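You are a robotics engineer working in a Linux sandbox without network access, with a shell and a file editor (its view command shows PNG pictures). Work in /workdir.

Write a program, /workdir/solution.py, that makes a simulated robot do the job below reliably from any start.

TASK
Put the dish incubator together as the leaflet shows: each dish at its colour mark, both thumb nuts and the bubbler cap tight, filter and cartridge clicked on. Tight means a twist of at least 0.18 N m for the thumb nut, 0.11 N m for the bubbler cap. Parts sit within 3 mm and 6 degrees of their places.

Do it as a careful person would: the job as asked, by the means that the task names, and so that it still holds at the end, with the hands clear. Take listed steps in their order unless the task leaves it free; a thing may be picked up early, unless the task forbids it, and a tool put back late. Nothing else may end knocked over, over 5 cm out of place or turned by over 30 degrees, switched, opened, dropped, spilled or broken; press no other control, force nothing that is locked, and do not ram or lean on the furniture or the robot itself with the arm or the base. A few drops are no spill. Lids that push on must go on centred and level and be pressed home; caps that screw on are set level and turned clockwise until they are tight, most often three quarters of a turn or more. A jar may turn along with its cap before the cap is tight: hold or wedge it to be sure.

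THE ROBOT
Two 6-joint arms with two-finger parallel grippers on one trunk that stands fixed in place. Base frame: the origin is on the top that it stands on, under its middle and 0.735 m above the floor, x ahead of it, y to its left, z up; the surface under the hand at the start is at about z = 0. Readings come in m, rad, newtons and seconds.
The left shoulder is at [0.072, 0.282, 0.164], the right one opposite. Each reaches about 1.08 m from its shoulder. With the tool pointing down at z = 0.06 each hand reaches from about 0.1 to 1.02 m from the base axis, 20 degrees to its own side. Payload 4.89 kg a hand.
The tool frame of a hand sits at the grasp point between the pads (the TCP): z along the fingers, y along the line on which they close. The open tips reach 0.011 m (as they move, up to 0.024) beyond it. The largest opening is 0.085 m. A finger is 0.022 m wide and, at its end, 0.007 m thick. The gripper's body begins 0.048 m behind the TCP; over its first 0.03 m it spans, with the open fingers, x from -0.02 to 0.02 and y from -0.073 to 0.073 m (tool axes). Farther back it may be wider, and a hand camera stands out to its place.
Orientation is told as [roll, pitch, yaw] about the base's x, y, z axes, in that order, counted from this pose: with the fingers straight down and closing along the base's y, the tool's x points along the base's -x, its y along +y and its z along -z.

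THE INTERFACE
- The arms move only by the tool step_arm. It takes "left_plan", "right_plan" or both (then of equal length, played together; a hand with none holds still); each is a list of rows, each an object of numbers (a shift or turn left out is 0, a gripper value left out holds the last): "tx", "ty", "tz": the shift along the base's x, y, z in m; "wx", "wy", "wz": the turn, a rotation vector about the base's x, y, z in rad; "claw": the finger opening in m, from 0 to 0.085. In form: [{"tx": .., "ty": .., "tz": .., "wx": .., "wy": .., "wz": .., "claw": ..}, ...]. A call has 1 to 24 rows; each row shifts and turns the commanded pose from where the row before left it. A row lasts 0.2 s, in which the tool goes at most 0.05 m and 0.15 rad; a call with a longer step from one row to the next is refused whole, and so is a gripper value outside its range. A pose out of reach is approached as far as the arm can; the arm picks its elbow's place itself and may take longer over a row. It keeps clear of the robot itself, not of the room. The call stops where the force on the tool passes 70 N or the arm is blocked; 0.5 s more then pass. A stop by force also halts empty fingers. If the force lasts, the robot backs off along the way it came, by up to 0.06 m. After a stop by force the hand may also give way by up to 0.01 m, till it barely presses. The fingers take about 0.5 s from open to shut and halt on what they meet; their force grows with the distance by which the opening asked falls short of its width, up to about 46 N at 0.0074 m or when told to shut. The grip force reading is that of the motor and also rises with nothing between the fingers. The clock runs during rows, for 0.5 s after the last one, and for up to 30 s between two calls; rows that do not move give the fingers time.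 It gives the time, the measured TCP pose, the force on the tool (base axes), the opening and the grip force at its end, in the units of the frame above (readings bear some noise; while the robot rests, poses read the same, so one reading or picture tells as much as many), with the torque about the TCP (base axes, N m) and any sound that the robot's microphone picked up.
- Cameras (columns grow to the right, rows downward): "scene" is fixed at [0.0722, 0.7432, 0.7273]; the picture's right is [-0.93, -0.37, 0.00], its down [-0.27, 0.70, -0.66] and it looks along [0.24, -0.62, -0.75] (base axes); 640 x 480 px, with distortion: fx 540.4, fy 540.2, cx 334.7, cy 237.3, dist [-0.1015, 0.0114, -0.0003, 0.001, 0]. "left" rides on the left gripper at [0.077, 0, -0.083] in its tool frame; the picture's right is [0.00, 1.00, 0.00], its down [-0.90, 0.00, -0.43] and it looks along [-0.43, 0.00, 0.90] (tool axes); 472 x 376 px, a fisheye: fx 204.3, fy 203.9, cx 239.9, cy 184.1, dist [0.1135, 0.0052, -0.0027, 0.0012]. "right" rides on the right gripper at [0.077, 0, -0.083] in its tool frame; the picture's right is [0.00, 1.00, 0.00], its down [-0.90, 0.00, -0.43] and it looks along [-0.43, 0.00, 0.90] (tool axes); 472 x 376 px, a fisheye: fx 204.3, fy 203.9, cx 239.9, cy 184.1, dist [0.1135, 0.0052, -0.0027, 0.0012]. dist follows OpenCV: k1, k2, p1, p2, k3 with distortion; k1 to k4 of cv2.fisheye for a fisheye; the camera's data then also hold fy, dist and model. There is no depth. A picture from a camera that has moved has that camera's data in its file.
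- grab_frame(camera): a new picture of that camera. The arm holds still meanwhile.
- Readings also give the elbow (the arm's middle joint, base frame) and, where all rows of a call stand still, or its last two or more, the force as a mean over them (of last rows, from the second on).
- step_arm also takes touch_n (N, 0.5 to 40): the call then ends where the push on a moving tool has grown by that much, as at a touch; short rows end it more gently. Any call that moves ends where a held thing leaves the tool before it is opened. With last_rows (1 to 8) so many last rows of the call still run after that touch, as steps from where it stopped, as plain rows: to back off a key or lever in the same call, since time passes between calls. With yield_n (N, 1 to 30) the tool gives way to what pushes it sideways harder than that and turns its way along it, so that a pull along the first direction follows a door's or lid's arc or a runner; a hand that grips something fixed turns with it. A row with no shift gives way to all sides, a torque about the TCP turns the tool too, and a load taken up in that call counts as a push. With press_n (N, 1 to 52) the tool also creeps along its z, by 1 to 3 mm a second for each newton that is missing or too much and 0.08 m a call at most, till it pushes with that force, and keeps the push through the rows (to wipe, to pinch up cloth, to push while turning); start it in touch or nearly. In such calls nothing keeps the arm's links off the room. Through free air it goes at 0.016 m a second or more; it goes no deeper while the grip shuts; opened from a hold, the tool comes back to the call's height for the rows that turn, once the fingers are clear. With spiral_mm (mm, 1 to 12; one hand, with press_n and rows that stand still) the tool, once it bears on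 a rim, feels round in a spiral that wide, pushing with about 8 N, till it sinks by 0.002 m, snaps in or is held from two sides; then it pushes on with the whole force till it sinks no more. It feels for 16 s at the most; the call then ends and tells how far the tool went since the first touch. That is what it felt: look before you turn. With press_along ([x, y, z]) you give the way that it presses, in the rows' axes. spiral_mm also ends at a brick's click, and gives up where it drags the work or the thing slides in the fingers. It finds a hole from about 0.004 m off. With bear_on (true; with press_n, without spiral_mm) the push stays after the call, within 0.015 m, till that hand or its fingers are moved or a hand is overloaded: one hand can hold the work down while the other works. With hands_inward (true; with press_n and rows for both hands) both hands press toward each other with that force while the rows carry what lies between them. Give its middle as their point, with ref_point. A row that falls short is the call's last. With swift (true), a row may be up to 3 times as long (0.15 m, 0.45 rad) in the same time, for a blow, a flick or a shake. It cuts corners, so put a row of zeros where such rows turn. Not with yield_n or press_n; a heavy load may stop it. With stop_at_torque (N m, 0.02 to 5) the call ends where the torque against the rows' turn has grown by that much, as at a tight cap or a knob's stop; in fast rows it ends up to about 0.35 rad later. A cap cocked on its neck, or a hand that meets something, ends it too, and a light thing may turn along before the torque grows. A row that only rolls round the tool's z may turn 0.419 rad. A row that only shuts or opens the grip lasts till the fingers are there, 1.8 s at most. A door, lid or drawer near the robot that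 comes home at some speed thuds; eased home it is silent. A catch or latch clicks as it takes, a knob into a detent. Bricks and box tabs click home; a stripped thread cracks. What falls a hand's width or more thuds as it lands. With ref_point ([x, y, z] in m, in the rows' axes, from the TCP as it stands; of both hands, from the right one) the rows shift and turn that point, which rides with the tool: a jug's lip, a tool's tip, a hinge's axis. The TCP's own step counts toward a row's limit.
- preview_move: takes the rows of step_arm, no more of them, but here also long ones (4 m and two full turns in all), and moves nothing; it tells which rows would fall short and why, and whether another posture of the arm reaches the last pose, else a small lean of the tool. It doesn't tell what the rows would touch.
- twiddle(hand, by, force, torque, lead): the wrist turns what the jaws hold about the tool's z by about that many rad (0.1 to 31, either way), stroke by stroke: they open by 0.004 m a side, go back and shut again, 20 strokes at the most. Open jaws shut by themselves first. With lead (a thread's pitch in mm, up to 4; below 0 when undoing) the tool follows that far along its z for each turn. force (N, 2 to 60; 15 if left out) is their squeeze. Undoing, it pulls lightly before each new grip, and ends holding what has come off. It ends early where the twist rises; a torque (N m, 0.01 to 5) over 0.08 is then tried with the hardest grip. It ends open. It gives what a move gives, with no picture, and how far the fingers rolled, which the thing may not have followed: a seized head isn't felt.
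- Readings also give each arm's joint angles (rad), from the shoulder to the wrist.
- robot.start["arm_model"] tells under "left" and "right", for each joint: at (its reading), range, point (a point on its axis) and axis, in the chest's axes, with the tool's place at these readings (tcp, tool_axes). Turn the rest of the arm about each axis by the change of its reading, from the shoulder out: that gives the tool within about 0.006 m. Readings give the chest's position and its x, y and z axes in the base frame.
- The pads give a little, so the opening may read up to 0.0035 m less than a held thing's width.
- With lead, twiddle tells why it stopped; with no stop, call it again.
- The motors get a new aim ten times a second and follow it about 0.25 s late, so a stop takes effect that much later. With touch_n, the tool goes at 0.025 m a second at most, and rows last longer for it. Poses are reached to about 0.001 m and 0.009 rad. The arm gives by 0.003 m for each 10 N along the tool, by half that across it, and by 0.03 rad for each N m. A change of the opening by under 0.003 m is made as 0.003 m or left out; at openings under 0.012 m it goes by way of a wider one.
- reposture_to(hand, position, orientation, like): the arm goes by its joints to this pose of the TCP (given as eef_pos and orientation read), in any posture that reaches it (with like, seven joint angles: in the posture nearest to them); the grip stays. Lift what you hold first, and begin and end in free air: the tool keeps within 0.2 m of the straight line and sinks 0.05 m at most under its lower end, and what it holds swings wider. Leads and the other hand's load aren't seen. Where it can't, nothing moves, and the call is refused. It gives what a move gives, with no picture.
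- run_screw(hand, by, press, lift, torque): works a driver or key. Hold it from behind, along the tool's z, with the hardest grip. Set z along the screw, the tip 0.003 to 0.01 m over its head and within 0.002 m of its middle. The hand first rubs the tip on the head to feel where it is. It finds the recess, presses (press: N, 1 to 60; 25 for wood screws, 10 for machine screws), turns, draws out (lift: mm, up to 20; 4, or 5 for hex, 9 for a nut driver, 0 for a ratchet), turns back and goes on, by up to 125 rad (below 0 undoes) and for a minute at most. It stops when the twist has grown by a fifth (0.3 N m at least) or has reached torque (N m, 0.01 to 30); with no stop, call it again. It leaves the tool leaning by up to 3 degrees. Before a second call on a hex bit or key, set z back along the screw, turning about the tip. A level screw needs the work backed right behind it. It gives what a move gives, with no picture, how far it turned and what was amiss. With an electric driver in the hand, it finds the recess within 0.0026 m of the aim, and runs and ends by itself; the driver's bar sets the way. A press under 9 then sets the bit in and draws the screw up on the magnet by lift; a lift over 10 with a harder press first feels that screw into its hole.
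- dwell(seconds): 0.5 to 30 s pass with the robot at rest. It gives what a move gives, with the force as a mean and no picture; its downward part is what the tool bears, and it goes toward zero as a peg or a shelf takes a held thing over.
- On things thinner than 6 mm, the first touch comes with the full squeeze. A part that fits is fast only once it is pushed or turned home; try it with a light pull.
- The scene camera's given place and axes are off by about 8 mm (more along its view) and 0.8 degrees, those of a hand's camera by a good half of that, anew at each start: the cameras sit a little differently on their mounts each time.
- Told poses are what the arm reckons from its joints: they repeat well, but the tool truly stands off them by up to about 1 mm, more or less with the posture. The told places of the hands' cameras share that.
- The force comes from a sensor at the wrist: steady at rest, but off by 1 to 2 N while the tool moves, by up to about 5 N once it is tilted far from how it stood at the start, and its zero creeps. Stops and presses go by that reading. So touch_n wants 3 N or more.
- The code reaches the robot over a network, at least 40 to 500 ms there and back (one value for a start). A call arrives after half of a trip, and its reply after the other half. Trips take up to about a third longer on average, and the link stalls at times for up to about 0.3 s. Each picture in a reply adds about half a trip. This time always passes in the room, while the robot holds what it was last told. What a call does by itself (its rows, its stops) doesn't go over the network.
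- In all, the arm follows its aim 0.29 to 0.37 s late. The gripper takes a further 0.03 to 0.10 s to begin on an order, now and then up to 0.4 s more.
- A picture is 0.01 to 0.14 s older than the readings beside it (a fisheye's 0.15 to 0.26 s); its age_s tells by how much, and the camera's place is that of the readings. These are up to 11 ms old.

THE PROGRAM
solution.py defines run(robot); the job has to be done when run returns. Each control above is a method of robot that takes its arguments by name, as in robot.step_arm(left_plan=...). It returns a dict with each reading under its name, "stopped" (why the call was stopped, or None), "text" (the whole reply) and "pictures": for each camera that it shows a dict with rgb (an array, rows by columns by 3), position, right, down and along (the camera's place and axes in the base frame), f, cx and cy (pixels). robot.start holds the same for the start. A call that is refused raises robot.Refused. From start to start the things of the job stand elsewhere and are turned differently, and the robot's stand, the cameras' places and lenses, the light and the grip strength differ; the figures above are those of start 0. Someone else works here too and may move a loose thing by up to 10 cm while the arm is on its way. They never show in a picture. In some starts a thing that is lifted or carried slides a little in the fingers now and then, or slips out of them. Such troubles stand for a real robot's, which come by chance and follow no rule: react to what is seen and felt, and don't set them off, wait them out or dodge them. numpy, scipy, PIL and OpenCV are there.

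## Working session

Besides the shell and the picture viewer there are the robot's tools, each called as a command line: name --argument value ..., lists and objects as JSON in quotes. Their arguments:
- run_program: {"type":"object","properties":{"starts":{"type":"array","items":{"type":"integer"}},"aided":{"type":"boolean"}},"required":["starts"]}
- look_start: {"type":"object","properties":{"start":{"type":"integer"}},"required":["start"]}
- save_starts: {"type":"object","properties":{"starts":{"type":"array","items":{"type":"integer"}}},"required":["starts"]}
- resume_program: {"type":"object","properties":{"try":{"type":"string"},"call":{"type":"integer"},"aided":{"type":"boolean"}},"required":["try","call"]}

Start 0 reads:
t: 0.0
left_eef_pos: [0.5702, 0.3286, 0.3094]
left_orientation: [0.0, 0.0, 0.0]
left_contact_force: [0.0, 0.0, 0.0]
left_ft_torque: [0.0, 0.0, 0.0]
left_grip_width: 0.0853
left_gripper_force: 0.0
left_joint angles: [-0.084, 0.024, 0.0, 1.642, 1.667, 1.571, -0.084]
left_elbow: [0.071, 0.4143, 0.5889]
right_eef_pos: [0.5621, -0.2192, 0.2711]
right_orientation: [0.0, 0.0, 0.0]
right_contact_force: [0.0, 0.0, 0.0]
right_ft_torque: [0.0, 0.0, 0.0]
right_grip_width: 0.0853
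right_gripper_force: 0.0
right_joint angles: [0.131, 0.093, 0.0, 1.669, 1.761, 1.571, 0.131]
right_elbow: [0.0979, -0.408, 0.5872]
chest position: [-0.0001, -0.0, 0.1639]
chest axes: [[1.0, -0.0003, 0.0], [0.0003, 1.0, 0.0], [0.0, 0.0, 1.0]]
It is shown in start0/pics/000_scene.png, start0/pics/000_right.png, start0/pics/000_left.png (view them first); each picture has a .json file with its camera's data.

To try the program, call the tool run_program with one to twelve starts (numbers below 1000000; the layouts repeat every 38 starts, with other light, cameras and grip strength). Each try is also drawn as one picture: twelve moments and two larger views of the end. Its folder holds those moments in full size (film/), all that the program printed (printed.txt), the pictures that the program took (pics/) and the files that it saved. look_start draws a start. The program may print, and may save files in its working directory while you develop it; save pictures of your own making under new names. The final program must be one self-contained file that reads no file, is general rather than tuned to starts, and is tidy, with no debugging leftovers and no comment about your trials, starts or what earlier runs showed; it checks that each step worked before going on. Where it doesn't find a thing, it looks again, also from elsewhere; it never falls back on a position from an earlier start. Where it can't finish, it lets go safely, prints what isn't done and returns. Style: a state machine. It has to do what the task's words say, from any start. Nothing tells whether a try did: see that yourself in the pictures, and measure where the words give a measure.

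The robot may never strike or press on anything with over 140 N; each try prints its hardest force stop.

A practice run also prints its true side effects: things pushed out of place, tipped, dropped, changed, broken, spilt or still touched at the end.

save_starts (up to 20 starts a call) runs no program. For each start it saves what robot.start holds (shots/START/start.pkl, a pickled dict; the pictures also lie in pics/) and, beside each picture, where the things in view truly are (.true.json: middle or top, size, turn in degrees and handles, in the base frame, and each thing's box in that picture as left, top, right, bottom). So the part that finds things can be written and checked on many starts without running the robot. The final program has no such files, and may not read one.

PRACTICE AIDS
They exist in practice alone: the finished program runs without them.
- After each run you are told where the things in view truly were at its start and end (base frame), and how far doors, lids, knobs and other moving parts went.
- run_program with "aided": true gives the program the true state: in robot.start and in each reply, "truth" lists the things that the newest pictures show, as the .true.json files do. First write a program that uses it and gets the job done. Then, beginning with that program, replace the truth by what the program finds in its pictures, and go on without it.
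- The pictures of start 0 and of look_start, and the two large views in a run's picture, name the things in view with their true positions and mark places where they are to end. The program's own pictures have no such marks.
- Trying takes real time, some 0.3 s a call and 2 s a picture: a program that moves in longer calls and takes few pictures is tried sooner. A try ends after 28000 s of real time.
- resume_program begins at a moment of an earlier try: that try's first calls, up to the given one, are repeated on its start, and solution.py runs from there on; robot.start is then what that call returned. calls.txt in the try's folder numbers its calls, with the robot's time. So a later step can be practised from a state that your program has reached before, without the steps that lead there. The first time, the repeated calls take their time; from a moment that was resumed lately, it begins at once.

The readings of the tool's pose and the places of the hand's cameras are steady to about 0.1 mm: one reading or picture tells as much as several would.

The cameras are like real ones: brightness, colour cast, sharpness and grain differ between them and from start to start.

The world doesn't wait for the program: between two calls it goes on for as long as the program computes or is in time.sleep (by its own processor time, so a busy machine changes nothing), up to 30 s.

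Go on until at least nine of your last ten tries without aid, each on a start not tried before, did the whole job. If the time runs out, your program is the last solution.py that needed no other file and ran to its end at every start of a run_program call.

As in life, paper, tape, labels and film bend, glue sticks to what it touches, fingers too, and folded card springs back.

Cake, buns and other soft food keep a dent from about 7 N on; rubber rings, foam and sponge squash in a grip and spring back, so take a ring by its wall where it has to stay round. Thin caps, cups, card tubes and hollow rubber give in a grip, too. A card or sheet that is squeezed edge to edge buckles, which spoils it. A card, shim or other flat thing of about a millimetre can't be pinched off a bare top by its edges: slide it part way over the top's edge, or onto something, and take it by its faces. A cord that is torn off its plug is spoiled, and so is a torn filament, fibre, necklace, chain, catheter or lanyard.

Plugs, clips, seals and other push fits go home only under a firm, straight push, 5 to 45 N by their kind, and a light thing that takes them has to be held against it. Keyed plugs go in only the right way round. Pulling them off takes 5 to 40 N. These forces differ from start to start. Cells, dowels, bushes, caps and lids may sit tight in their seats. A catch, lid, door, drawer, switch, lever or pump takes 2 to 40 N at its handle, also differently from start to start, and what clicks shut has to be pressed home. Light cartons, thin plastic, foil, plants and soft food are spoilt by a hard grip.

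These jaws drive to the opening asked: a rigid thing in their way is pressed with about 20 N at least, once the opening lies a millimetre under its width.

```bash
cd /workdir; ls -laR . | head -50; cat start0/pics/*.json; nproc; free -g; python3 -c "import cv2,scipy,numpy;print(cv2.__version__,scipy.__version__,numpy.__version__)"; pip list 2>/dev/null
```

```text
.:
total 16
drwxr-xr-x  4 agent agent 4096 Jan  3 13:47 .
drwxr-xr-x 22 root  root  4096 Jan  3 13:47 ..
drwxr-xr-x  2 agent agent 4096 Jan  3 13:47 pics
drwxr-xr-x  3 agent agent 4096 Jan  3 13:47 start0

./pics:
total 8
drwxr-xr-x 2 agent agent 4096 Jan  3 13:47 .
drwxr-xr-x 4 agent agent 4096 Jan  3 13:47 ..

./start0:
total 12
drwxr-xr-x 3 agent agent 4096 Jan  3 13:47 .
drwxr-xr-x 4 agent agent 4096 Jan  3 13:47 ..
drwxr-xr-x 2 agent agent 4096 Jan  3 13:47 pics

./start0/pics:
total 988
drwxr-xr-x 2 agent agent   4096 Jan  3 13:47 .
drwxr-xr-x 3 agent agent   4096 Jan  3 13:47 ..
-rw-r--r-- 1 agent agent    270 Jan  1  1970 000_left.json
-rw-r--r-- 1 agent agent 242012 Jan  1  1970 000_left.png
-rw-r--r-- 1 agent agent    271 Jan  1  1970 000_right.json
-rw-r--r-- 1 agent agent 263370 Jan  1  1970 000_right.png
-rw-r--r-- 1 agent agent    274 Jan  1  1970 000_scene.json
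-rw-r--r-- 1 agent agent 478459 Jan  1  1970 000_scene.png
{"position": [0.4935, 0.3286, 0.3914], "right": [-0.0013, 1.0, 0.0002], "down": [0.9027, 0.001, 0.4302], "along": [0.4302, 0.0007, -0.9027], "f": 204.3, "cx": 239.9, "cy": 184.1, "fy": 203.9, "dist": [0.1135, 0.0052, -0.0027, 0.0012], "model": "fisheye", "age_s": 0.243}{"position": [0.485, -0.2204, 0.3553], "right": [-0.0005, 1.0, 0.0002], "down": [0.9029, 0.0004, 0.4299], "along": [0.4299, 0.0005, -0.9029], "f": 204.3, "cx": 239.9, "cy": 184.1, "fy": 203.9, "dist": [0.1135, 0.0052, -0.0027, 0.0012], "model": "fisheye", "age_s": 0.172}{"position": [0.0722, 0.7432, 0.7273], "right": [-0.9305, -0.3664, 0.0], "down": [-0.2746, 0.6974, -0.662], "along": [0.2425, -0.616, -0.7495], "f": 540.4, "cx": 334.7, "cy": 237.3, "fy": 540.2, "dist": [-0.1015, 0.0114, -0.0003, 0.001, 0], "model": "radial", "age_s": 0.04}2
               total        used        free      shared  buff/cache   available
Mem:               3           0           3           0           0           3
Swap:              0           0           0
4.12.0 1.16.1 2.3.5
```

View /workdir/start0/pics/000_scene.png

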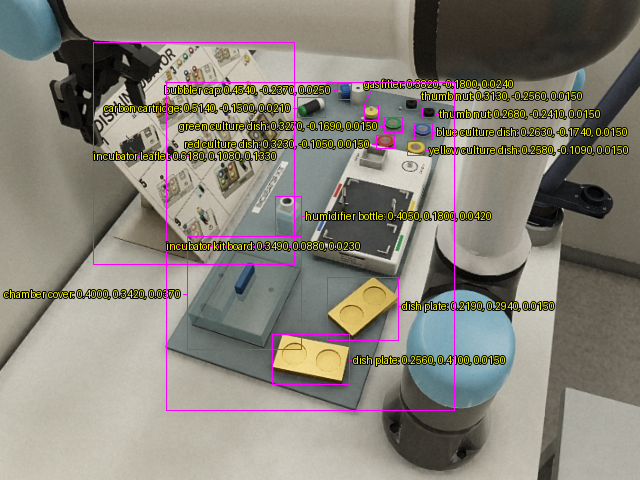

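View /workdir/start0/pics/000_right.png

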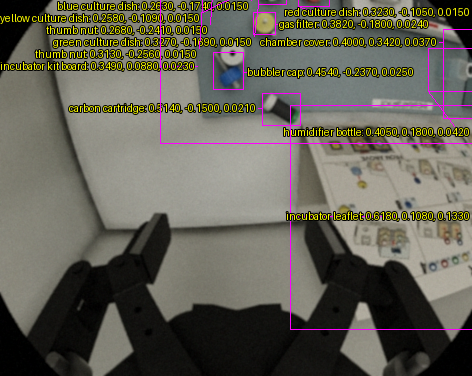

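View /workdir/start0/pics/000_left.png

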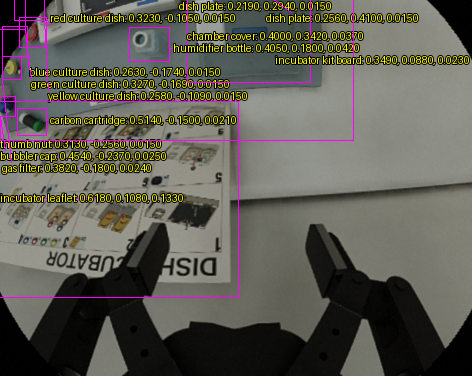

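save_starts --starts '[0,1,2,3,4,5,6,7,8,9,10,11,12,13,14,15,16,17,18,19]'

```text
shots/0: start.pkl, pics/000_scene.true.json, pics/000_right.true.json, pics/000_left.true.json
shots/1: start.pkl, pics/000_scene.true.json, pics/000_right.true.json, pics/000_left.true.json
shots/2: start.pkl, pics/000_scene.true.json, pics/000_right.true.json, pics/000_left.true.json
shots/3: start.pkl, pics/000_scene.true.json, pics/000_right.true.json, pics/000_left.true.json
shots/4: start.pkl, pics/000_scene.true.json, pics/000_right.true.json, pics/000_left.true.json
shots/5: start.pkl, pics/000_scene.true.json, pics/000_right.true.json, pics/000_left.true.json
shots/6: start.pkl, pics/000_scene.true.json, pics/000_right.true.json, pics/000_left.true.json
shots/7: start.pkl, pics/000_scene.true.json, pics/000_right.true.json, pics/000_left.true.json
shots/8: start.pkl, pics/000_scene.true.json, pics/000_right.true.json, pics/000_left.true.json
shots/9: start.pkl, pics/000_scene.true.json, pics/000_right.true.json, pics/000_left.true.json
shots/10: start.pkl, pics/000_scene.true.json, pics/000_right.true.json, pics/000_left.true.json
shots/11: start.pkl, pics/000_scene.true.json, pics/000_right.true.json, pics/000_left.true.json
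shots/12: start.pkl, pics/000_scene.true.json, pics/000_right.true.json, pics/000_left.true.json
shots/13: start.pkl, pics/000_scene.true.json, pics/000_right.true.json, pics/000_left.true.json
shots/14: start.pkl, pics/000_scene.true.json, pics/000_right.true.json, pics/000_left.true.json
shots/15: start.pkl, pics/000_scene.true.json, pics/000_right.true.json, pics/000_left.true.json
shots/16: start.pkl, pics/000_scene.true.json, pics/000_right.true.json, pics/000_left.true.json
shots/17: start.pkl, pics/000_scene.true.json, pics/000_right.true.json, pics/000_left.true.json
shots/18: start.pkl, pics/000_scene.true.json, pics/000_right.true.json, pics/000_left.true.json
shots/19: start.pkl, pics/000_scene.true.json, pics/000_right.true.json, pics/000_left.true.json
```

look_start --start 1

```text
t: 0.0
left_eef_pos: [0.4739, -0.0362, 0.2842]
left_orientation: [0.0, 0.0, 0.0]
left_contact_force: [0.0, 0.0, 0.0]
left_ft_torque: [0.0, 0.0, 0.0]
left_grip_width: 0.0853
left_gripper_force: 0.0
left_joint angles: [0.614, 0.267, 0.0, 1.426, 1.693, 1.571, 0.614]
left_elbow: [0.147, 0.3501, 0.5741]
right_eef_pos: [0.1632, -0.6614, 0.3086]
right_orientation: [0.001, 0.0, 0.0]
right_contact_force: [0.0, 0.0, 0.0]
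right_ft_torque: [0.0, 0.0, 0.0]
right_grip_width: 0.0853
right_gripper_force: 0.1
right_joint angles: [-1.702, -0.665, 0.0, 2.101, 1.435, 1.571, -1.702]
right_elbow: [0.1011, -0.161, 0.498]
chest position: [-0.0001, 0.0002, 0.164]
chest axes: [[1.0, -0.0004, 0.0], [0.0004, 1.0, 0.0], [0.0, 0.0, 1.0]]
head pan, tilt: [-0.295, 1.1]
pictures: runs/002_start1/pics/000_scene.png, runs/002_start1/pics/000_right.png, runs/002_start1/pics/000_left.png
```

```bash
cd /workdir; ls -R shots/0; cat shots/0/pics/000_scene.true.json; python3 -c "
import pickle
d=pickle.load(open('shots/0/start.pkl','rb'))
for k,v in d.items():
    if k=='pictures':
        for c,p in v.items(): print(c,{a:(b if a!='rgb' else b.shape) for a,b in p.items()})
    else: print(k,repr(v))
"
```

```text
shots/0:
pics
start.pkl

shots/0/pics:
000_left.json
000_left.png
000_left.true.json
000_right.json
000_right.png
000_right.true.json
000_scene.json
000_scene.png
000_scene.true.json
{"time_s": 0.0, "things": [{"name": "dish plate", "centre": [0.219, 0.294, 0.015], "size": [0.056, 0.104, 0.013], "yaw": 157.0, "tilt": 0, "foot_top_z": [0.008, 0.021], "box": [327, 277, 398, 340]}, {"name": "dish plate", "centre": [0.256, 0.41, 0.015], "size": [0.056, 0.104, 0.013], "yaw": 101.0, "tilt": 0, "foot_top_z": [0.008, 0.021], "box": [272, 334, 349, 384]}, {"name": "blue culture dish", "centre": [0.263, -0.174, 0.015], "size": [0.037, 0.037, 0.014], "yaw": -86.0, "tilt": 0, "foot_top_z": [0.008, 0.022], "box": [414, 123, 432, 139]}, {"name": "red culture dish", "centre": [0.323, -0.105, 0.015], "size": [0.037, 0.037, 0.014], "yaw": -86.0, "tilt": 0, "foot_top_z": [0.008, 0.022], "box": [376, 135, 394, 148]}, {"name": "green culture dish", "centre": [0.327, -0.169, 0.015], "size": [0.037, 0.037, 0.014], "yaw": -86.0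, "tilt": 0, "foot_top_z": [0.008, 0.022], "box": [384, 117, 402, 132]}, {"name": "yellow culture dish", "centre": [0.258, -0.109, 0.015], "size": [0.037, 0.037, 0.014], "yaw": -86.0, "tilt": 0, "foot_top_z": [0.008, 0.022], "box": [407, 141, 425, 155]}, {"name": "chamber cover", "centre": [0.4, 0.342, 0.037], "size": [0.162, 0.124, 0.058], "yaw": -86.0, "tilt": 0, "foot_top_z": [0.008, 0.066], "box": [187, 236, 301, 349]}, {"name": "humidifier bottle", "centre": [0.405, 0.18, 0.042], "size": [0.036, 0.036, 0.068], "yaw": 88.0, "tilt": 0, "foot_top_z": [0.008, 0.076], "box": [275, 196, 301, 235]}, {"name": "thumb nut", "centre": [0.268, -0.241, 0.015], "size": [0.026, 0.026, 0.014], "yaw": -86.0, "tilt": 0, "foot_top_z": [0.008, 0.022], "box": [422, 107, 435, 117]}, {"name": "thumb nut", "centre": [0.313, -0.256, 0.015], "size": [0.026, 0.026, 0.014], "yaw": 166.0, "tilt": 0, "foot_top_z": [0.008, 0.022], "box": [405, 99, 417, 109]}, {"name": "bubbler cap", "centre": [0.454, -0.237, 0.025], "size": [0.034, 0.034, 0.063], "yaw": 28.0, "tilt": 90, "foot_top_z": [0.008, 0.042], "box": [337, 83, 351, 99]}, {"name": "gas filter", "centre": [0.382, -0.18, 0.024], "size": [0.03, 0.03, 0.032], "yaw": -95.0, "tilt": 0, "foot_top_z": [0.008, 0.04], "box": [364, 105, 378, 120]}, {"name": "carbon cartridge", "centre": [0.514, -0.15, 0.021], "size": [0.026, 0.026, 0.058], "yaw": 64.0, "tilt": 90, "foot_top_z": [0.008, 0.034], "box": [297, 97, 325, 117]}, {"name": "incubator leaflet", "centre": [0.618, 0.108, 0.133], "size": [0.42, 0.193, 0.265], "yaw": -86.0, "tilt": 0, "foot_top_z": [0.0, 0.265], "box": [93, 42, 294, 264]}, {"name": "incubator kit board", "centre": [0.349, 0.088, 0.023], "size": [0.76, 0.31, 0.046], "yaw": -86.0, "tilt": 0, "foot_top_z": [0.0, 0.046], "box": [166, 82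, 454, 410]}]}stopped None
text 't: 0.0\nleft_eef_pos: [0.5702, 0.3286, 0.3094]\nleft_orientation: [0.0, 0.0, 0.0]\nleft_contact_force: [0.0, 0.0, 0.0]\nleft_ft_torque: [0.0, 0.0, 0.0]\nleft_grip_width: 0.0853\nleft_gripper_force: 0.0\nleft_joint angles: [-0.084, 0.024, 0.0, 1.642, 1.667, 1.571, -0.084]\nleft_elbow: [0.071, 0.4143, 0.5889]\nright_eef_pos: [0.5621, -0.2192, 0.2711]\nright_orientation: [0.0, 0.0, 0.0]\nright_contact_force: [0.0, 0.0, 0.0]\nright_ft_torque: [0.0, 0.0, 0.0]\nright_grip_width: 0.0853\nright_gripper_force: 0.0\nright_joint angles: [0.131, 0.093, 0.0, 1.669, 1.761, 1.571, 0.131]\nright_elbow: [0.0979, -0.408, 0.5872]\nchest position: [-0.0001, -0.0, 0.1639]\nchest axes: [[1.0, -0.0003, 0.0], [0.0003, 1.0, 0.0], [0.0, 0.0, 1.0]]'
t 0.0
left_eef_pos [0.5702, 0.3286, 0.3094]
left_orientation [0.0, 0.0, 0.0]
left_contact_force [0.0, 0.0, 0.0]
left_ft_torque [0.0, 0.0, 0.0]
left_grip_width 0.0853
left_gripper_force 0.0
left_joint angles [-0.084, 0.024, 0.0, 1.642, 1.667, 1.571, -0.084]
left_elbow [0.071, 0.4143, 0.5889]
right_eef_pos [0.5621, -0.2192, 0.2711]
right_orientation [0.0, 0.0, 0.0]
right_contact_force [0.0, 0.0, 0.0]
right_ft_torque [0.0, 0.0, 0.0]
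right_grip_width 0.0853
right_gripper_force 0.0
right_joint angles [0.131, 0.093, 0.0, 1.669, 1.761, 1.571, 0.131]
right_elbow [0.0979, -0.408, 0.5872]
chest position [-0.0001, -0.0, 0.1639]
chest axes [[1.0, -0.0003, 0.0], [0.0003, 1.0, 0.0], [0.0, 0.0, 1.0]]
scene {'position': array([0.0722, 0.7432, 0.7273]), 'right': array([-0.9305, -0.3664,  0.    ]), 'down': array([-0.2746,  0.6974, -0.662 ]), 'along': array([ 0.2425, -0.616 , -0.7495]), 'f': 540.4, 'cx': 334.7, 'cy': 237.3, 'fy': 540.2, 'dist': array([-0.1015,  0.0114, -0.0003,  0.001 ,  0.    ]), 'model': 'radial', 'age_s': 0.04, 'rgb': (480, 640, 3)}
right {'position': array([ 0.485 , -0.2204,  0.3553]), 'right': array([-5.e-04,  1.e+00,  2.e-04]), 'down': array([9.029e-01, 4.000e-04, 4.299e-01]), 'along': array([ 4.299e-01,  5.000e-04, -9.029e-01]), 'f': 204.3, 'cx': 239.9, 'cy': 184.1, 'fy': 203.9, 'dist': array([ 0.1135,  0.0052, -0.0027,  0.0012]), 'model': 'fisheye', 'age_s': 0.172, 'rgb': (376, 472, 3)}
left {'position': array([0.4935, 0.3286, 0.3914]), 'right': array([-1.3e-03,  1.0e+00,  2.0e-04]), 'down': array([0.9027, 0.001 , 0.4302]), 'along': array([ 4.302e-01,  7.000e-04, -9.027e-01]), 'f': 204.3, 'cx': 239.9, 'cy': 184.1, 'fy': 203.9, 'dist': array([ 0.1135,  0.0052, -0.0027,  0.0012]), 'model': 'fisheye', 'age_s': 0.243, 'rgb': (376, 472, 3)}
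arm_model {'left': {'at': [-0.08465, 0.02409, 0.0, 1.64253, 1.66644, 1.57045, -0.08412], 'range': [[-2.96706, 2.96706], [-1.65806, 1.95477], [0.0, 0.0], [0.03491, 2.86234], [-1.15192, 4.76475], [-2.96706, 2.96706], [-3.05433, 3.05433]], 'point': [[0.06, 0.42, 0.0], [0.0717, 0.2825, 0.0], [0.0717, 0.2825, 0.0], [0.0708, 0.4139, 0.4249], [0.4596, 0.4468, 0.3875], [0.4703, 0.3203, 0.3875], [0.5699, 0.3287, 0.2875]], 'axis': [[0.0, 0.0, -1.0], [-0.0845, 0.9964, 0.0], [0.0, 0.0, 0.0], [-0.0845, 0.9964, 0.0], [0.0845, -0.9964, 0.0], [0.9964, 0.0845, 0.0], [-0.0001, 0.0003, 1.0]], 'slides': [False, False, False, False, False, False, False], 'tcp': [0.57, 0.3287, 0.1454], 'tool_axes': [[-1.0, -0.0004, -0.0001], [-0.0004, 1.0, -0.0003], [0.0001, -0.0003, -1.0]]}, 'right': {'at': [0.1302, 0.09215, 0.0, 1.66906, 1.76086, 1.57097, 0.13055], 'range': [[-2.96706, 2.96706], [-1.65806, 1.95477], [0.0, 0.0], [0.03491, 2.86234], [-1.15192, 4.76475], [-2.96706, 2.96706], [-3.05433, 3.05433]], 'point': [[0.06, -0.42, 0.0], [0.0421, -0.2832, 0.0], [0.0421, -0.2832, 0.0], [0.0978, -0.408, 0.4232], [0.4795, -0.358, 0.3491], [0.463, -0.2321, 0.3491], [0.5621, -0.2191, 0.249]], 'axis': [[0.0, 0.0, 1.0], [-0.1299, 0.9915, 0.0], [0.0, 0.0, 0.0], [-0.1299, 0.9915, 0.0], [0.1299, -0.9915, 0.0], [-0.9915, -0.1299, 0.0002], [-0.0002, -0.0002, -1.0]], 'slides': [False, False, False, False, False, False, False], 'tcp': [0.5621, -0.2191, 0.107], 'tool_axes': [[-1.0, 0.0002, 0.0002], [0.0002, 1.0, -0.0002], [-0.0002, -0.0002, -1.0]]}}
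```

View /workdir/runs/002_start1/pics/000_scene.png

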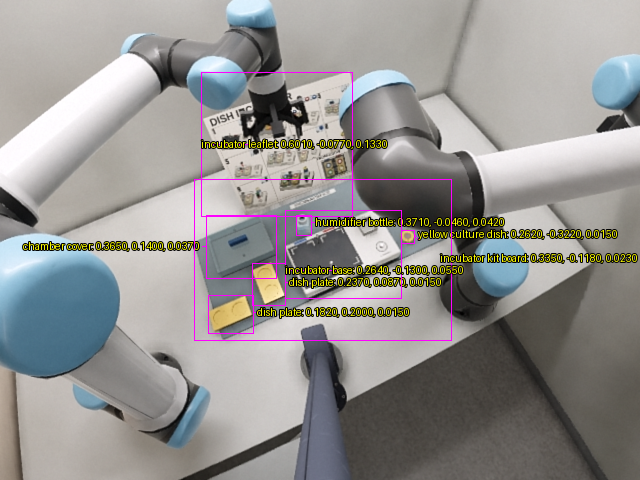

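save_starts --starts '[20,21,22,23,24,25,26,27,28,29,30,31,32,33,34,35,36,37,38,39]'

```text
shots/20: start.pkl, pics/000_scene.true.json, pics/000_right.true.json, pics/000_left.true.json
shots/21: start.pkl, pics/000_scene.true.json, pics/000_right.true.json, pics/000_left.true.json
shots/22: start.pkl, pics/000_scene.true.json, pics/000_right.true.json, pics/000_left.true.json
shots/23: start.pkl, pics/000_scene.true.json, pics/000_right.true.json, pics/000_left.true.json
shots/24: start.pkl, pics/000_scene.true.json, pics/000_right.true.json, pics/000_left.true.json
shots/25: start.pkl, pics/000_scene.true.json, pics/000_right.true.json, pics/000_left.true.json
shots/26: start.pkl, pics/000_scene.true.json, pics/000_right.true.json, pics/000_left.true.json
shots/27: start.pkl, pics/000_scene.true.json, pics/000_right.true.json, pics/000_left.true.json
shots/28: start.pkl, pics/000_scene.true.json, pics/000_right.true.json, pics/000_left.true.json
shots/29: start.pkl, pics/000_scene.true.json, pics/000_right.true.json, pics/000_left.true.json
shots/30: start.pkl, pics/000_scene.true.json, pics/000_right.true.json, pics/000_left.true.json
shots/31: start.pkl, pics/000_scene.true.json, pics/000_right.true.json, pics/000_left.true.json
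shots/32: start.pkl, pics/000_scene.true.json, pics/000_right.true.json, pics/000_left.true.json
shots/33: start.pkl, pics/000_scene.true.json, pics/000_right.true.json, pics/000_left.true.json
shots/34: start.pkl, pics/000_scene.true.json, pics/000_right.true.json, pics/000_left.true.json
shots/35: start.pkl, pics/000_scene.true.json, pics/000_right.true.json, pics/000_left.true.json
shots/36: start.pkl, pics/000_scene.true.json, pics/000_right.true.json, pics/000_left.true.json
shots/37: start.pkl, pics/000_scene.true.json, pics/000_right.true.json, pics/000_left.true.json
shots/38: start.pkl, pics/000_scene.true.json, pics/000_right.true.json, pics/000_left.true.json
shots/39: start.pkl, pics/000_scene.true.json, pics/000_right.true.json, pics/000_left.true.json
```

```bash
cd /workdir; mkdir -p view; cat > montage.py <<'E'
import pickle,cv2,numpy as np,json
for b in range(0,20,10):
    ims=[]
    for s in range(b,b+10):
        d=pickle.load(open(f'shots/{s}/start.pkl','rb'))
        im=cv2.cvtColor(d['pictures']['scene']['rgb'],cv2.COLOR_RGB2BGR)
        im=cv2.resize(im,(480,360),interpolation=cv2.INTER_AREA)
        cv2.putText(im,str(s),(5,25),0,1,(0,0,255),2)
        ims.append(im)
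    ims+= [ims[0]*0]*2
    cv2.imwrite(f'view/m{b}.png',np.vstack([np.hstack(ims[i:i+4]) for i in range(0,12,4)]))
for s in range(20):
    d=pickle.load(open(f'shots/{s}/start.pkl','rb'))
    p=d['pictures']['scene']
    print(s,p['position'],p['along'],p['f'],p['rgb'].shape,d['left_eef_pos'],d['right_eef_pos'],d['left_orientation'],d['right_orientation'],[k for k in d if 'head' in k], d['pictures']['left']['f'],d['pictures']['left']['rgb'].shape,d['pictures']['left']['model'])
E
python3 montage.py
```

```text
0 [0.0722 0.7432 0.7273] [ 0.2425 -0.616  -0.7495] 540.4 (480, 640, 3) [0.5702, 0.3286, 0.3094] [0.5621, -0.2192, 0.2711] [0.0, 0.0, 0.0] [0.0, 0.0, 0.0] [] 204.3 (376, 472, 3) fisheye
1 [-0.095  -0.0197  0.8349] [ 0.435  -0.1322 -0.8907] 318.3 (480, 640, 3) [0.4739, -0.0362, 0.2842] [0.1632, -0.6614, 0.3086] [0.0, 0.0, 0.0] [0.001, 0.0, 0.0] ['head pan, tilt'] 204.3 (376, 472, 3) fisheye
2 [-0.0897  0.0045  0.8371] [ 0.4825  0.0313 -0.8754] 376.6 (480, 640, 3) [0.6121, 0.1579, 0.3047] [0.5912, -0.3395, 0.3421] [0.0, -0.002, 0.0] [0.002, 0.002, 0.005] ['head pan, tilt'] 204.3 (376, 472, 3) fisheye
3 [ 0.1321 -0.2873  1.0279] [ 0.127   0.2715 -0.954 ] 492.3 (480, 640, 3) [0.5555, 0.0795, 0.2759] [0.5533, -0.3388, 0.2629] [-0.002, -0.003, -0.007] [0.0, 0.002, 0.002] [] 204.3 (376, 472, 3) fisheye
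4 [ 0.0766 -0.0723  1.112 ] [ 0.2542 -0.0133 -0.967 ] 509.2 (480, 640, 3) [0.5558, 0.0763, 0.3637] [0.5758, -0.4455, 0.315] [0.0, 0.0, -0.002] [0.0, 0.0, -0.002] [] 204.3 (376, 472, 3) fisheye
5 [-0.0342  0.7374  0.645 ] [ 0.4036 -0.6639 -0.6295] 587.7 (480, 640, 3) [0.5201, 0.2092, 0.3269] [0.5003, -0.2541, 0.3318] [0.0, 0.001, 0.0] [0.0, 0.0, 0.002] [] 204.3 (376, 472, 3) fisheye
6 [-0.0924 -0.0019  0.8345] [ 0.4507 -0.0124 -0.8926] 346.5 (480, 640, 3) [0.5376, 0.1611, 0.3054] [0.6197, -0.3532, 0.3568] [0.0, 0.0, 0.0] [-0.002, 0.0, 0.001] ['head pan, tilt'] 204.3 (376, 472, 3) fisheye
7 [0.1609 0.7508 0.7887] [ 0.214  -0.5663 -0.7959] 540.2 (480, 640, 3) [0.519, 0.2135, 0.3501] [0.5069, -0.2405, 0.3096] [-0.002, -0.002, 0.0] [0.0, 0.0, -0.002] [] 204.3 (376, 472, 3) fisheye
8 [0.074  0.7544 0.7084] [ 0.3448 -0.6623 -0.6652] 578.2 (480, 640, 3) [0.5308, 0.1816, 0.3183] [0.4962, -0.2611, 0.2969] [0.0, 0.0, 0.0] [0.0, 0.0, 0.0] [] 204.3 (376, 472, 3) fisheye
9 [0.0505 0.8388 0.6438] [ 0.2989 -0.7544 -0.5844] 498.6 (480, 640, 3) [0.5395, 0.1543, 0.3603] [0.558, -0.3737, 0.2787] [0.0, -0.002, 0.0] [0.0, 0.0, 0.0] [] 204.3 (376, 472, 3) fisheye
10 [-0.0219 -0.0742  1.0431] [ 0.329  -0.0461 -0.9432] 567.6 (480, 640, 3) [0.5569, 0.0661, 0.3013] [0.4472, -0.4706, 0.3501] [0.0, 0.0, 0.0] [0.0, -0.002, 0.0] [] 204.3 (376, 472, 3) fisheye
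11 [-0.0456  0.0186  1.0456] [ 0.3493 -0.0689 -0.9345] 508.3 (480, 640, 3) [0.5609, 0.0236, 0.3368] [0.4673, -0.4194, 0.3602] [0.0, 0.0, 0.0] [0.0, -0.002, 0.0] [] 204.3 (376, 472, 3) fisheye
12 [-0.0295 -0.0517  1.0859] [ 0.3077  0.0076 -0.9515] 507.8 (480, 640, 3) [0.5393, 0.1538, 0.3337] [0.5113, -0.3287, 0.3527] [0.0, 0.0, 0.004] [0.002, -0.002, 0.0] [] 204.3 (376, 472, 3) fisheye
13 [0.0357 0.0081 1.0786] [ 0.2878 -0.0372 -0.957 ] 587.7 (480, 640, 3) [0.551, 0.1072, 0.2759] [0.5019, -0.4149, 0.3126] [0.0, -0.002, 0.0] [0.0, -0.002, -0.001] [] 204.3 (376, 472, 3) fisheye
14 [-0.0962 -0.0062  0.8316] [ 0.409  -0.0392 -0.9117] 353.1 (480, 640, 3) [0.3875, -0.0245, 0.3585] [0.5194, -0.6023, 0.283] [0.0, 0.0, 0.0] [-0.002, -0.002, 0.0] ['head pan, tilt'] 204.3 (376, 472, 3) fisheye
15 [0.092  0.8391 0.6597] [ 0.273  -0.7543 -0.597 ] 505.4 (480, 640, 3) [0.5253, 0.1964, 0.3661] [0.5229, -0.2038, 0.3226] [0.0, 0.0, 0.0] [0.0, 0.001, 0.0] [] 204.3 (376, 472, 3) fisheye
16 [-0.0618 -0.0489  1.0404] [ 0.3111 -0.1062 -0.9444] 559.0 (480, 640, 3) [0.3876, 0.0113, 0.3626] [0.3606, -0.4934, 0.2735] [-0.002, 0.002, -0.002] [-0.003, -0.002, 0.0] [] 204.3 (376, 472, 3) fisheye
17 [-0.051   0.1214  1.0717] [ 0.3442 -0.2917 -0.8924] 452.0 (480, 640, 3) [0.4739, -0.0265, 0.2756] [0.5792, -0.509, 0.3092] [0.0, 0.0, 0.0] [0.0, 0.002, 0.0] [] 204.3 (376, 472, 3) fisheye
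18 [-0.3967  0.554   1.5519] [ 0.4329 -0.3801 -0.8174] 607.9 (480, 640, 3) [0.6014, -0.0051, 0.2866] [0.516, -0.4311, 0.3371] [0.0, 0.0, 0.0] [0.0, -0.002, 0.0] [] 204.3 (376, 472, 3) fisheye
19 [-0.0396 -0.0573  1.0297] [ 0.384   0.1491 -0.9112] 561.6 (480, 640, 3) [0.5129, 0.2271, 0.2753] [0.5464, -0.1281, 0.3436] [0.0, 0.0, 0.0] [0.0, 0.0, 0.0] [] 204.3 (376, 472, 3) fisheye
```

View /workdir/view/m0.png

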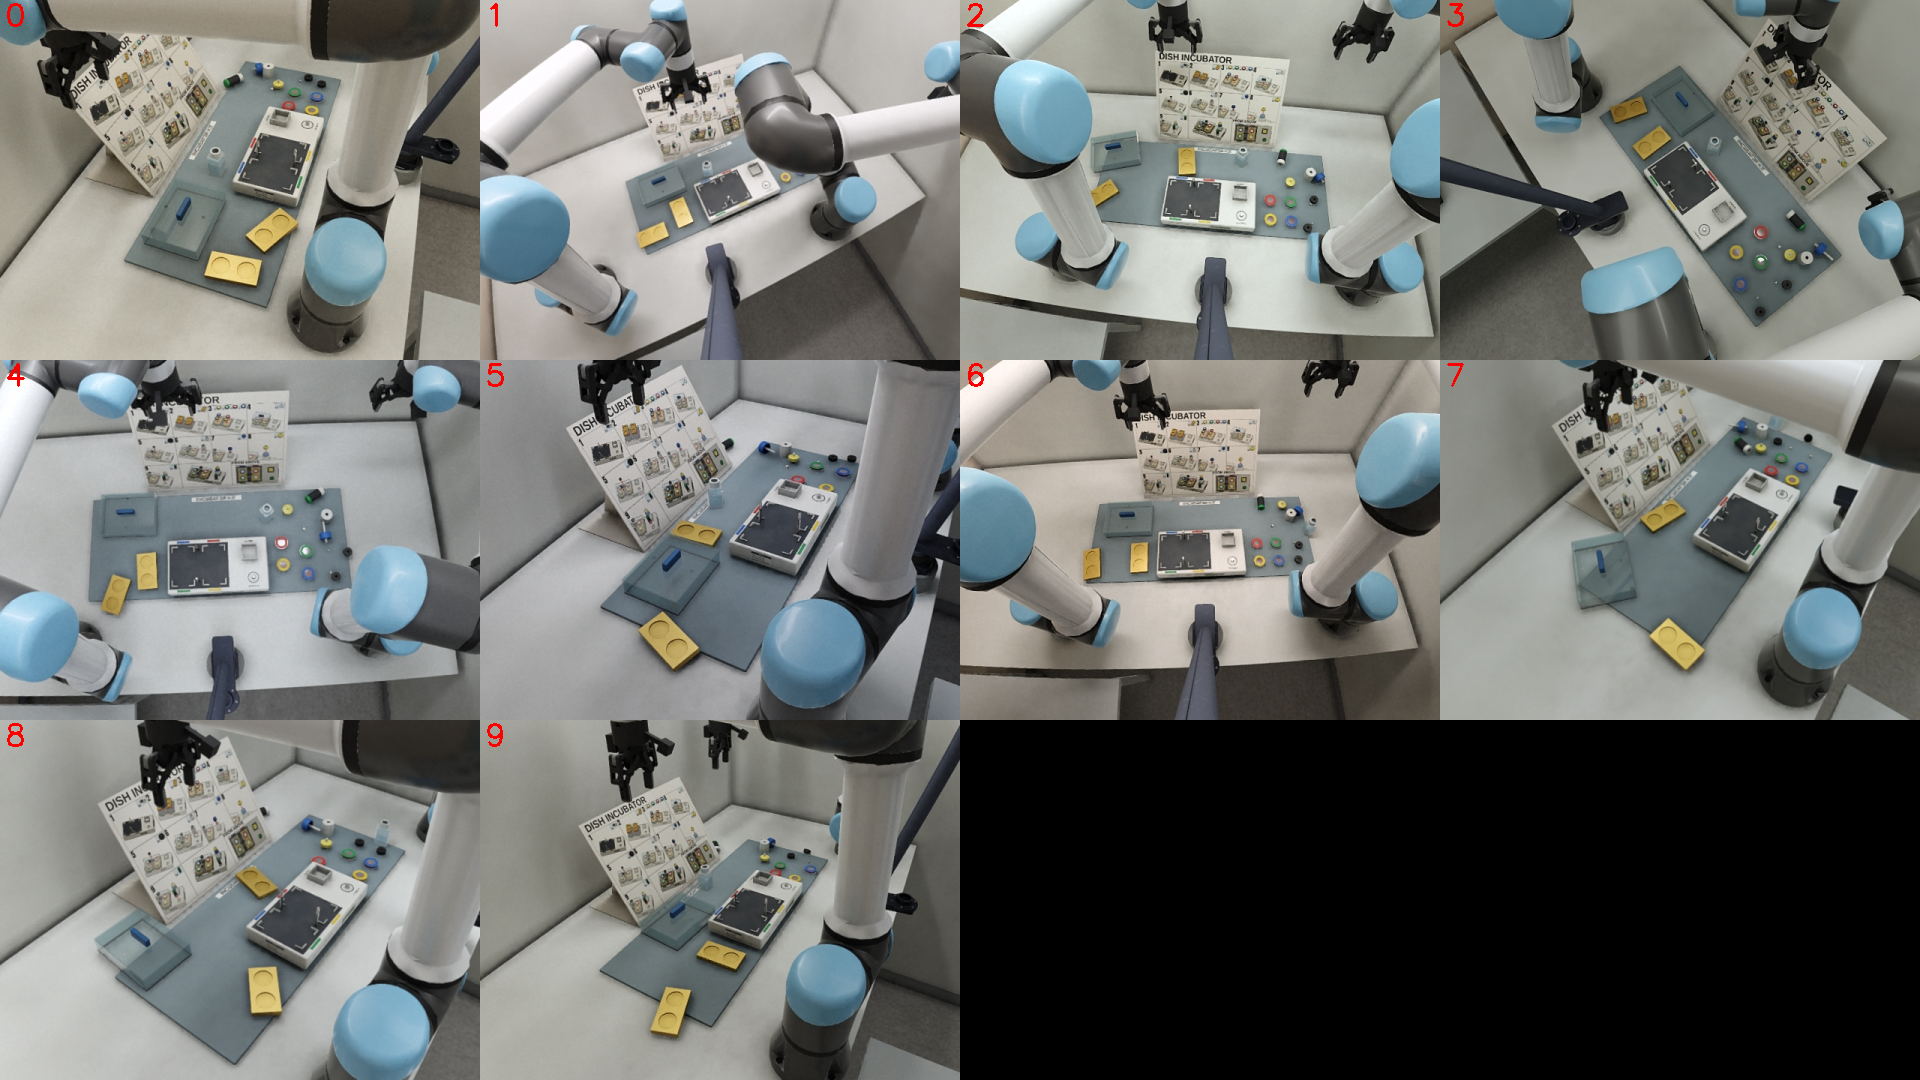

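```bash
cd /workdir; cat > truth_tab.py <<'E'
import pickle,cv2,numpy as np,json
def things(s):
    out=[]
    for c in ['scene','left','right']:
        for t in json.load(open(f'shots/{s}/pics/000_{c}.true.json'))['things']:
            if not any(t['name']==o['name'] and t['centre']==o['centre'] for o in out): out.append(t)
    return out
if __name__=='__main__':
  for s in range(40):
    T=things(s)
    b=[t for t in T if t['name']=='incubator kit board'][0]
    a=np.radians(b['yaw']+90);R=np.array([[np.cos(a),np.sin(a)],[-np.sin(a),np.cos(a)]])
    print(s,'board',b['centre'],b['yaw'],b['size'],b['foot_top_z'])
    if s<4:
      for t in T:
        print('    ',t['name'],(R@(np.array(t['centre'][:2])-b['centre'][:2])).round(3),t['centre'][2],t['size'],(t['yaw']-b['yaw']+180)%360-180,t['tilt'],t['foot_top_z'],{k:v for k,v in t.items() if k not in ['name','centre','size','yaw','tilt','foot_top_z','box']})
E
python3 truth_tab.py
```

```text
0 board [0.349, 0.088, 0.023] -86.0 [0.76, 0.31, 0.046] [0.0, 0.046]
     dish plate [-0.115  0.215] 0.015 [0.056, 0.104, 0.013] -117.0 0 [0.008, 0.021] {}
     dish plate [-0.07   0.328] 0.015 [0.056, 0.104, 0.013] -173.0 0 [0.008, 0.021] {}
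     blue culture dish [-0.104 -0.255] 0.015 [0.037, 0.037, 0.014] 0.0 0 [0.008, 0.022] {}
     red culture dish [-0.039 -0.191] 0.015 [0.037, 0.037, 0.014] 0.0 0 [0.008, 0.022] {}
     green culture dish [-0.04  -0.255] 0.015 [0.037, 0.037, 0.014] 0.0 0 [0.008, 0.022] {}
     yellow culture dish [-0.105 -0.19 ] 0.015 [0.037, 0.037, 0.014] 0.0 0 [0.008, 0.022] {}
     chamber cover [0.069 0.25 ] 0.037 [0.162, 0.124, 0.058] 0.0 0 [0.008, 0.066] {}
     humidifier bottle [0.062 0.088] 0.042 [0.036, 0.036, 0.068] 174.0 0 [0.008, 0.076] {}
     thumb nut [-0.104 -0.323] 0.015 [0.026, 0.026, 0.014] 0.0 0 [0.008, 0.022] {}
     thumb nut [-0.06  -0.341] 0.015 [0.026, 0.026, 0.014] -108.0 0 [0.008, 0.022] {}
     bubbler cap [ 0.082 -0.332] 0.025 [0.034, 0.034, 0.063] 114.0 90 [0.008, 0.042] {}
     gas filter [ 0.014 -0.27 ] 0.024 [0.03, 0.03, 0.032] -9.0 0 [0.008, 0.04] {}
     carbon cartridge [ 0.148 -0.249] 0.021 [0.026, 0.026, 0.058] 150.0 90 [0.008, 0.034] {}
     incubator leaflet [0.27  0.001] 0.133 [0.42, 0.193, 0.265] 0.0 0 [0.0, 0.265] {}
     incubator kit board [0. 0.] 0.023 [0.76, 0.31, 0.046] 0.0 0 [0.0, 0.046] {}
1 board [0.335, -0.118, 0.023] -81.0 [0.76, 0.31, 0.046] [0.0, 0.046]
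     dish plate [-0.065  0.218] 0.015 [0.056, 0.104, 0.013] -180.0 0 [0.008, 0.021] {}
     dish plate [-0.101  0.338] 0.015 [0.056, 0.104, 0.013] -90.0 0 [0.008, 0.021] {}
     blue culture dish [-0.104 -0.256] 0.015 [0.037, 0.037, 0.014] 0.0 0 [0.008, 0.022] {}
     red culture dish [-0.021 -0.188] 0.015 [0.037, 0.037, 0.014] -177.0 0 [0.008, 0.022] {}
     green culture dish [-0.027 -0.293] 0.015 [0.037, 0.037, 0.014] 173.0 0 [0.008, 0.022] {}
     yellow culture dish [-0.104 -0.19 ] 0.015 [0.037, 0.037, 0.014] 0.0 0 [0.008, 0.022] {}
     chamber cover [0.07 0.25] 0.037 [0.162, 0.124, 0.058] 0.0 0 [0.008, 0.066] {}
     humidifier bottle [0.047 0.065] 0.042 [0.036, 0.036, 0.068] 70.0 0 [0.008, 0.076] {}
     thumb nut [-0.105 -0.323] 0.015 [0.026, 0.026, 0.014] 0.0 0 [0.008, 0.022] {}
     thumb nut [-0.017 -0.344] 0.015 [0.026, 0.026, 0.014] -82.0 0 [0.008, 0.022] {}
     bubbler cap [ 0.1   -0.458] 0.017 [0.034, 0.034, 0.063] -176.0 90 [-0.006, 0.041] {}
     gas filter [ 0.042 -0.26 ] 0.024 [0.03, 0.03, 0.032] 123.0 0 [0.008, 0.04] {}
     carbon cartridge [ 0.217 -0.237] 0.013 [0.026, 0.026, 0.058] -47.0 90 [-0.002, 0.028] {}
     incubator leaflet [ 0.269 -0.001] 0.133 [0.42, 0.193, 0.265] 0.0 0 [0.0, 0.265] {}
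     incubator kit board [0. 0.] 0.023 [0.76, 0.31, 0.046] 0.0 0 [0.0, 0.046] {}
     incubator base [-0.072 -0.001] 0.055 [0.28, 0.152, 0.094] 0.0 0 [0.008, 0.102] {}
2 board [0.329, 0.031, 0.023] -90.0 [0.76, 0.31, 0.046] [0.0, 0.046]
     dish plate [0.081 0.091] 0.015 [0.056, 0.104, 0.013] -171.0 0 [0.008, 0.021] {}
     dish plate [-0.067  0.353] 0.015 [0.056, 0.104, 0.013] 133.0 0 [0.008, 0.021] {}
     blue culture dish [-0.107 -0.255] 0.015 [0.037, 0.037, 0.014] 0.0 0 [0.008, 0.022] {}
     red culture dish [-0.041 -0.19 ] 0.015 [0.037, 0.037, 0.014] 0.0 0 [0.008, 0.022] {}
     green culture dish [-0.042 -0.255] 0.015 [0.037, 0.037, 0.014] 0.0 0 [0.008, 0.022] {}
     yellow culture dish [-0.106 -0.19 ] 0.015 [0.037, 0.037, 0.014] 0.0 0 [0.008, 0.022] {}
     chamber cover [0.095 0.342] 0.037 [0.162, 0.124, 0.058] -163.0 0 [0.008, 0.066] {}
     humidifier bottle [ 0.102 -0.093] 0.042 [0.036, 0.036, 0.068] 53.0 0 [0.008, 0.076] {}
     thumb nut [-0.124 -0.304] 0.015 [0.026, 0.026, 0.014] 178.0 0 [0.008, 0.022] {}
     thumb nut [-0.028 -0.332] 0.015 [0.026, 0.026, 0.014] 125.0 0 [0.008, 0.022] {}
     bubbler cap [ 0.061 -0.349] 0.025 [0.034, 0.034, 0.063] 34.0 90 [0.005, 0.045] {}
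     gas filter [ 0.026 -0.256] 0.024 [0.03, 0.03, 0.032] 0.0 0 [0.008, 0.04] {}
     carbon cartridge [ 0.122 -0.233] 0.021 [0.026, 0.026, 0.058] 3.0 90 [0.008, 0.034] {}
     incubator leaflet [ 0.27  -0.003] 0.133 [0.42, 0.193, 0.265] 0.0 0 [0.0, 0.265] {}
     incubator kit board [0. 0.] 0.023 [0.76, 0.31, 0.046] 0.0 0 [0.0, 0.046] {}
3 board [0.32, -0.03, 0.023] -78.0 [0.76, 0.31, 0.046] [0.0, 0.046]
     dish plate [-0.075  0.204] 0.015 [0.056, 0.104, 0.013] 3.0 0 [0.008, 0.021] {}
     dish plate [-0.07   0.337] 0.015 [0.056, 0.104, 0.013] -16.0 0 [0.008, 0.021] {}
     blue culture dish [-0.119 -0.268] 0.015 [0.037, 0.037, 0.014] 147.0 0 [0.008, 0.022] {}
     red culture dish [ 0.013 -0.193] 0.015 [0.037, 0.037, 0.014] -155.0 0 [0.008, 0.022] {}
     green culture dish [-0.039 -0.255] 0.015 [0.037, 0.037, 0.014] 0.0 0 [0.008, 0.022] {}
     yellow culture dish [-0.075 -0.196] 0.015 [0.037, 0.037, 0.014] -160.0 0 [0.008, 0.022] {}
     chamber cover [0.069 0.25 ] 0.037 [0.162, 0.124, 0.058] 0.0 0 [0.008, 0.066] {}
     humidifier bottle [0.06 0.08] 0.042 [0.036, 0.036, 0.068] -54.0 0 [0.008, 0.076] {}
     thumb nut [-0.12  -0.355] 0.015 [0.026, 0.026, 0.014] 6.0 0 [0.008, 0.022] {}
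     thumb nut [-0.02  -0.344] 0.015 [0.026, 0.026, 0.014] -123.0 0 [0.008, 0.022] {}
     bubbler cap [ 0.115 -0.339] 0.025 [0.034, 0.034, 0.063] -169.0 90 [0.008, 0.042] {}
     gas filter [ 0.035 -0.289] 0.024 [0.03, 0.03, 0.032] 171.0 0 [0.008, 0.04] {}
     carbon cartridge [ 0.112 -0.227] 0.021 [0.026, 0.026, 0.058] -1.0 90 [0.008, 0.034] {}
     incubator leaflet [0.27  0.001] 0.133 [0.42, 0.193, 0.265] 0.0 0 [0.0, 0.265] {}
     incubator kit board [0. 0.] 0.023 [0.76, 0.31, 0.046] 0.0 0 [0.0, 0.046] {}
     incubator base [-0.072 -0.001] 0.055 [0.28, 0.152, 0.094] 0.0 0 [0.008, 0.102] {}
4 board [0.34, 0.008, 0.023] -90.0 [0.76, 0.31, 0.046] [0.0, 0.046]
5 board [0.353, -0.001, 0.023] -86.0 [0.76, 0.31, 0.046] [0.0, 0.046]
6 board [0.33, 0.014, 0.023] -88.0 [0.76, 0.31, 0.046] [0.0, 0.046]
7 board [0.328, 0.073, 0.023] -103.0 [0.76, 0.31, 0.046] [0.0, 0.046]
8 board [0.352, 0.064, 0.023] -99.0 [0.76, 0.31, 0.046] [0.0, 0.046]
9 board [0.352, 0.033, 0.023] -98.0 [0.76, 0.31, 0.046] [0.0, 0.046]
10 board [0.305, -0.054, 0.023] -77.0 [0.76, 0.31, 0.046] [0.0, 0.046]
11 board [0.277, -0.023, 0.023] -86.0 [0.76, 0.31, 0.046] [0.0, 0.046]
12 board [0.337, -0.02, 0.023] -87.0 [0.76, 0.31, 0.046] [0.0, 0.046]
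13 board [0.351, -0.054, 0.023] -98.0 [0.76, 0.31, 0.046] [0.0, 0.046]
14 board [0.34, -0.107, 0.023] -78.0 [0.76, 0.31, 0.046] [0.0, 0.046]
15 board [0.322, 0.044, 0.023] -99.0 [0.76, 0.31, 0.046] [0.0, 0.046]
16 board [0.341, -0.105, 0.023] -80.0 [0.76, 0.31, 0.046] [0.0, 0.046]
17 board [0.335, -0.087, 0.023] -77.0 [0.76, 0.31, 0.046] [0.0, 0.046]
18 board [0.351, -0.083, 0.023] -88.0 [0.76, 0.31, 0.046] [0.0, 0.046]
19 board [0.324, 0.099, 0.023] -92.0 [0.76, 0.31, 0.046] [0.0, 0.046]
20 board [0.359, 0.018, 0.023] -96.0 [0.76, 0.31, 0.046] [0.0, 0.046]
21 board [0.345, -0.021, 0.023] -84.0 [0.76, 0.31, 0.046] [0.0, 0.046]
22 board [0.322, -0.02, 0.023] -77.0 [0.76, 0.31, 0.046] [0.0, 0.046]
23 board [0.321, 0.044, 0.023] -91.0 [0.76, 0.31, 0.046] [0.0, 0.046]
24 board [0.362, 0.045, 0.023] -84.0 [0.76, 0.31, 0.046] [0.0, 0.046]
25 board [0.32, -0.005, 0.023] -93.0 [0.76, 0.31, 0.046] [0.0, 0.046]
26 board [0.348, 0.001, 0.023] -96.0 [0.76, 0.31, 0.046] [0.0, 0.046]
27 board [0.35, 0.037, 0.023] -83.0 [0.76, 0.31, 0.046] [0.0, 0.046]
28 board [0.326, 0.007, 0.023] -96.0 [0.76, 0.31, 0.046] [0.0, 0.046]
29 board [0.29, -0.006, 0.023] -89.0 [0.76, 0.31, 0.046] [0.0, 0.046]Traceback (most recent call last):
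  File "/workdir/truth_tab.py", line 11, in <module>
    b=[t for t in T if t['name']=='incubator kit board'][0]
      ~~~~~~~~~~~~~~~~~~~~~~~~~~~~~~~~~~~~~~~~~~~~~~~~~~^^^
IndexError: list index out of range
```

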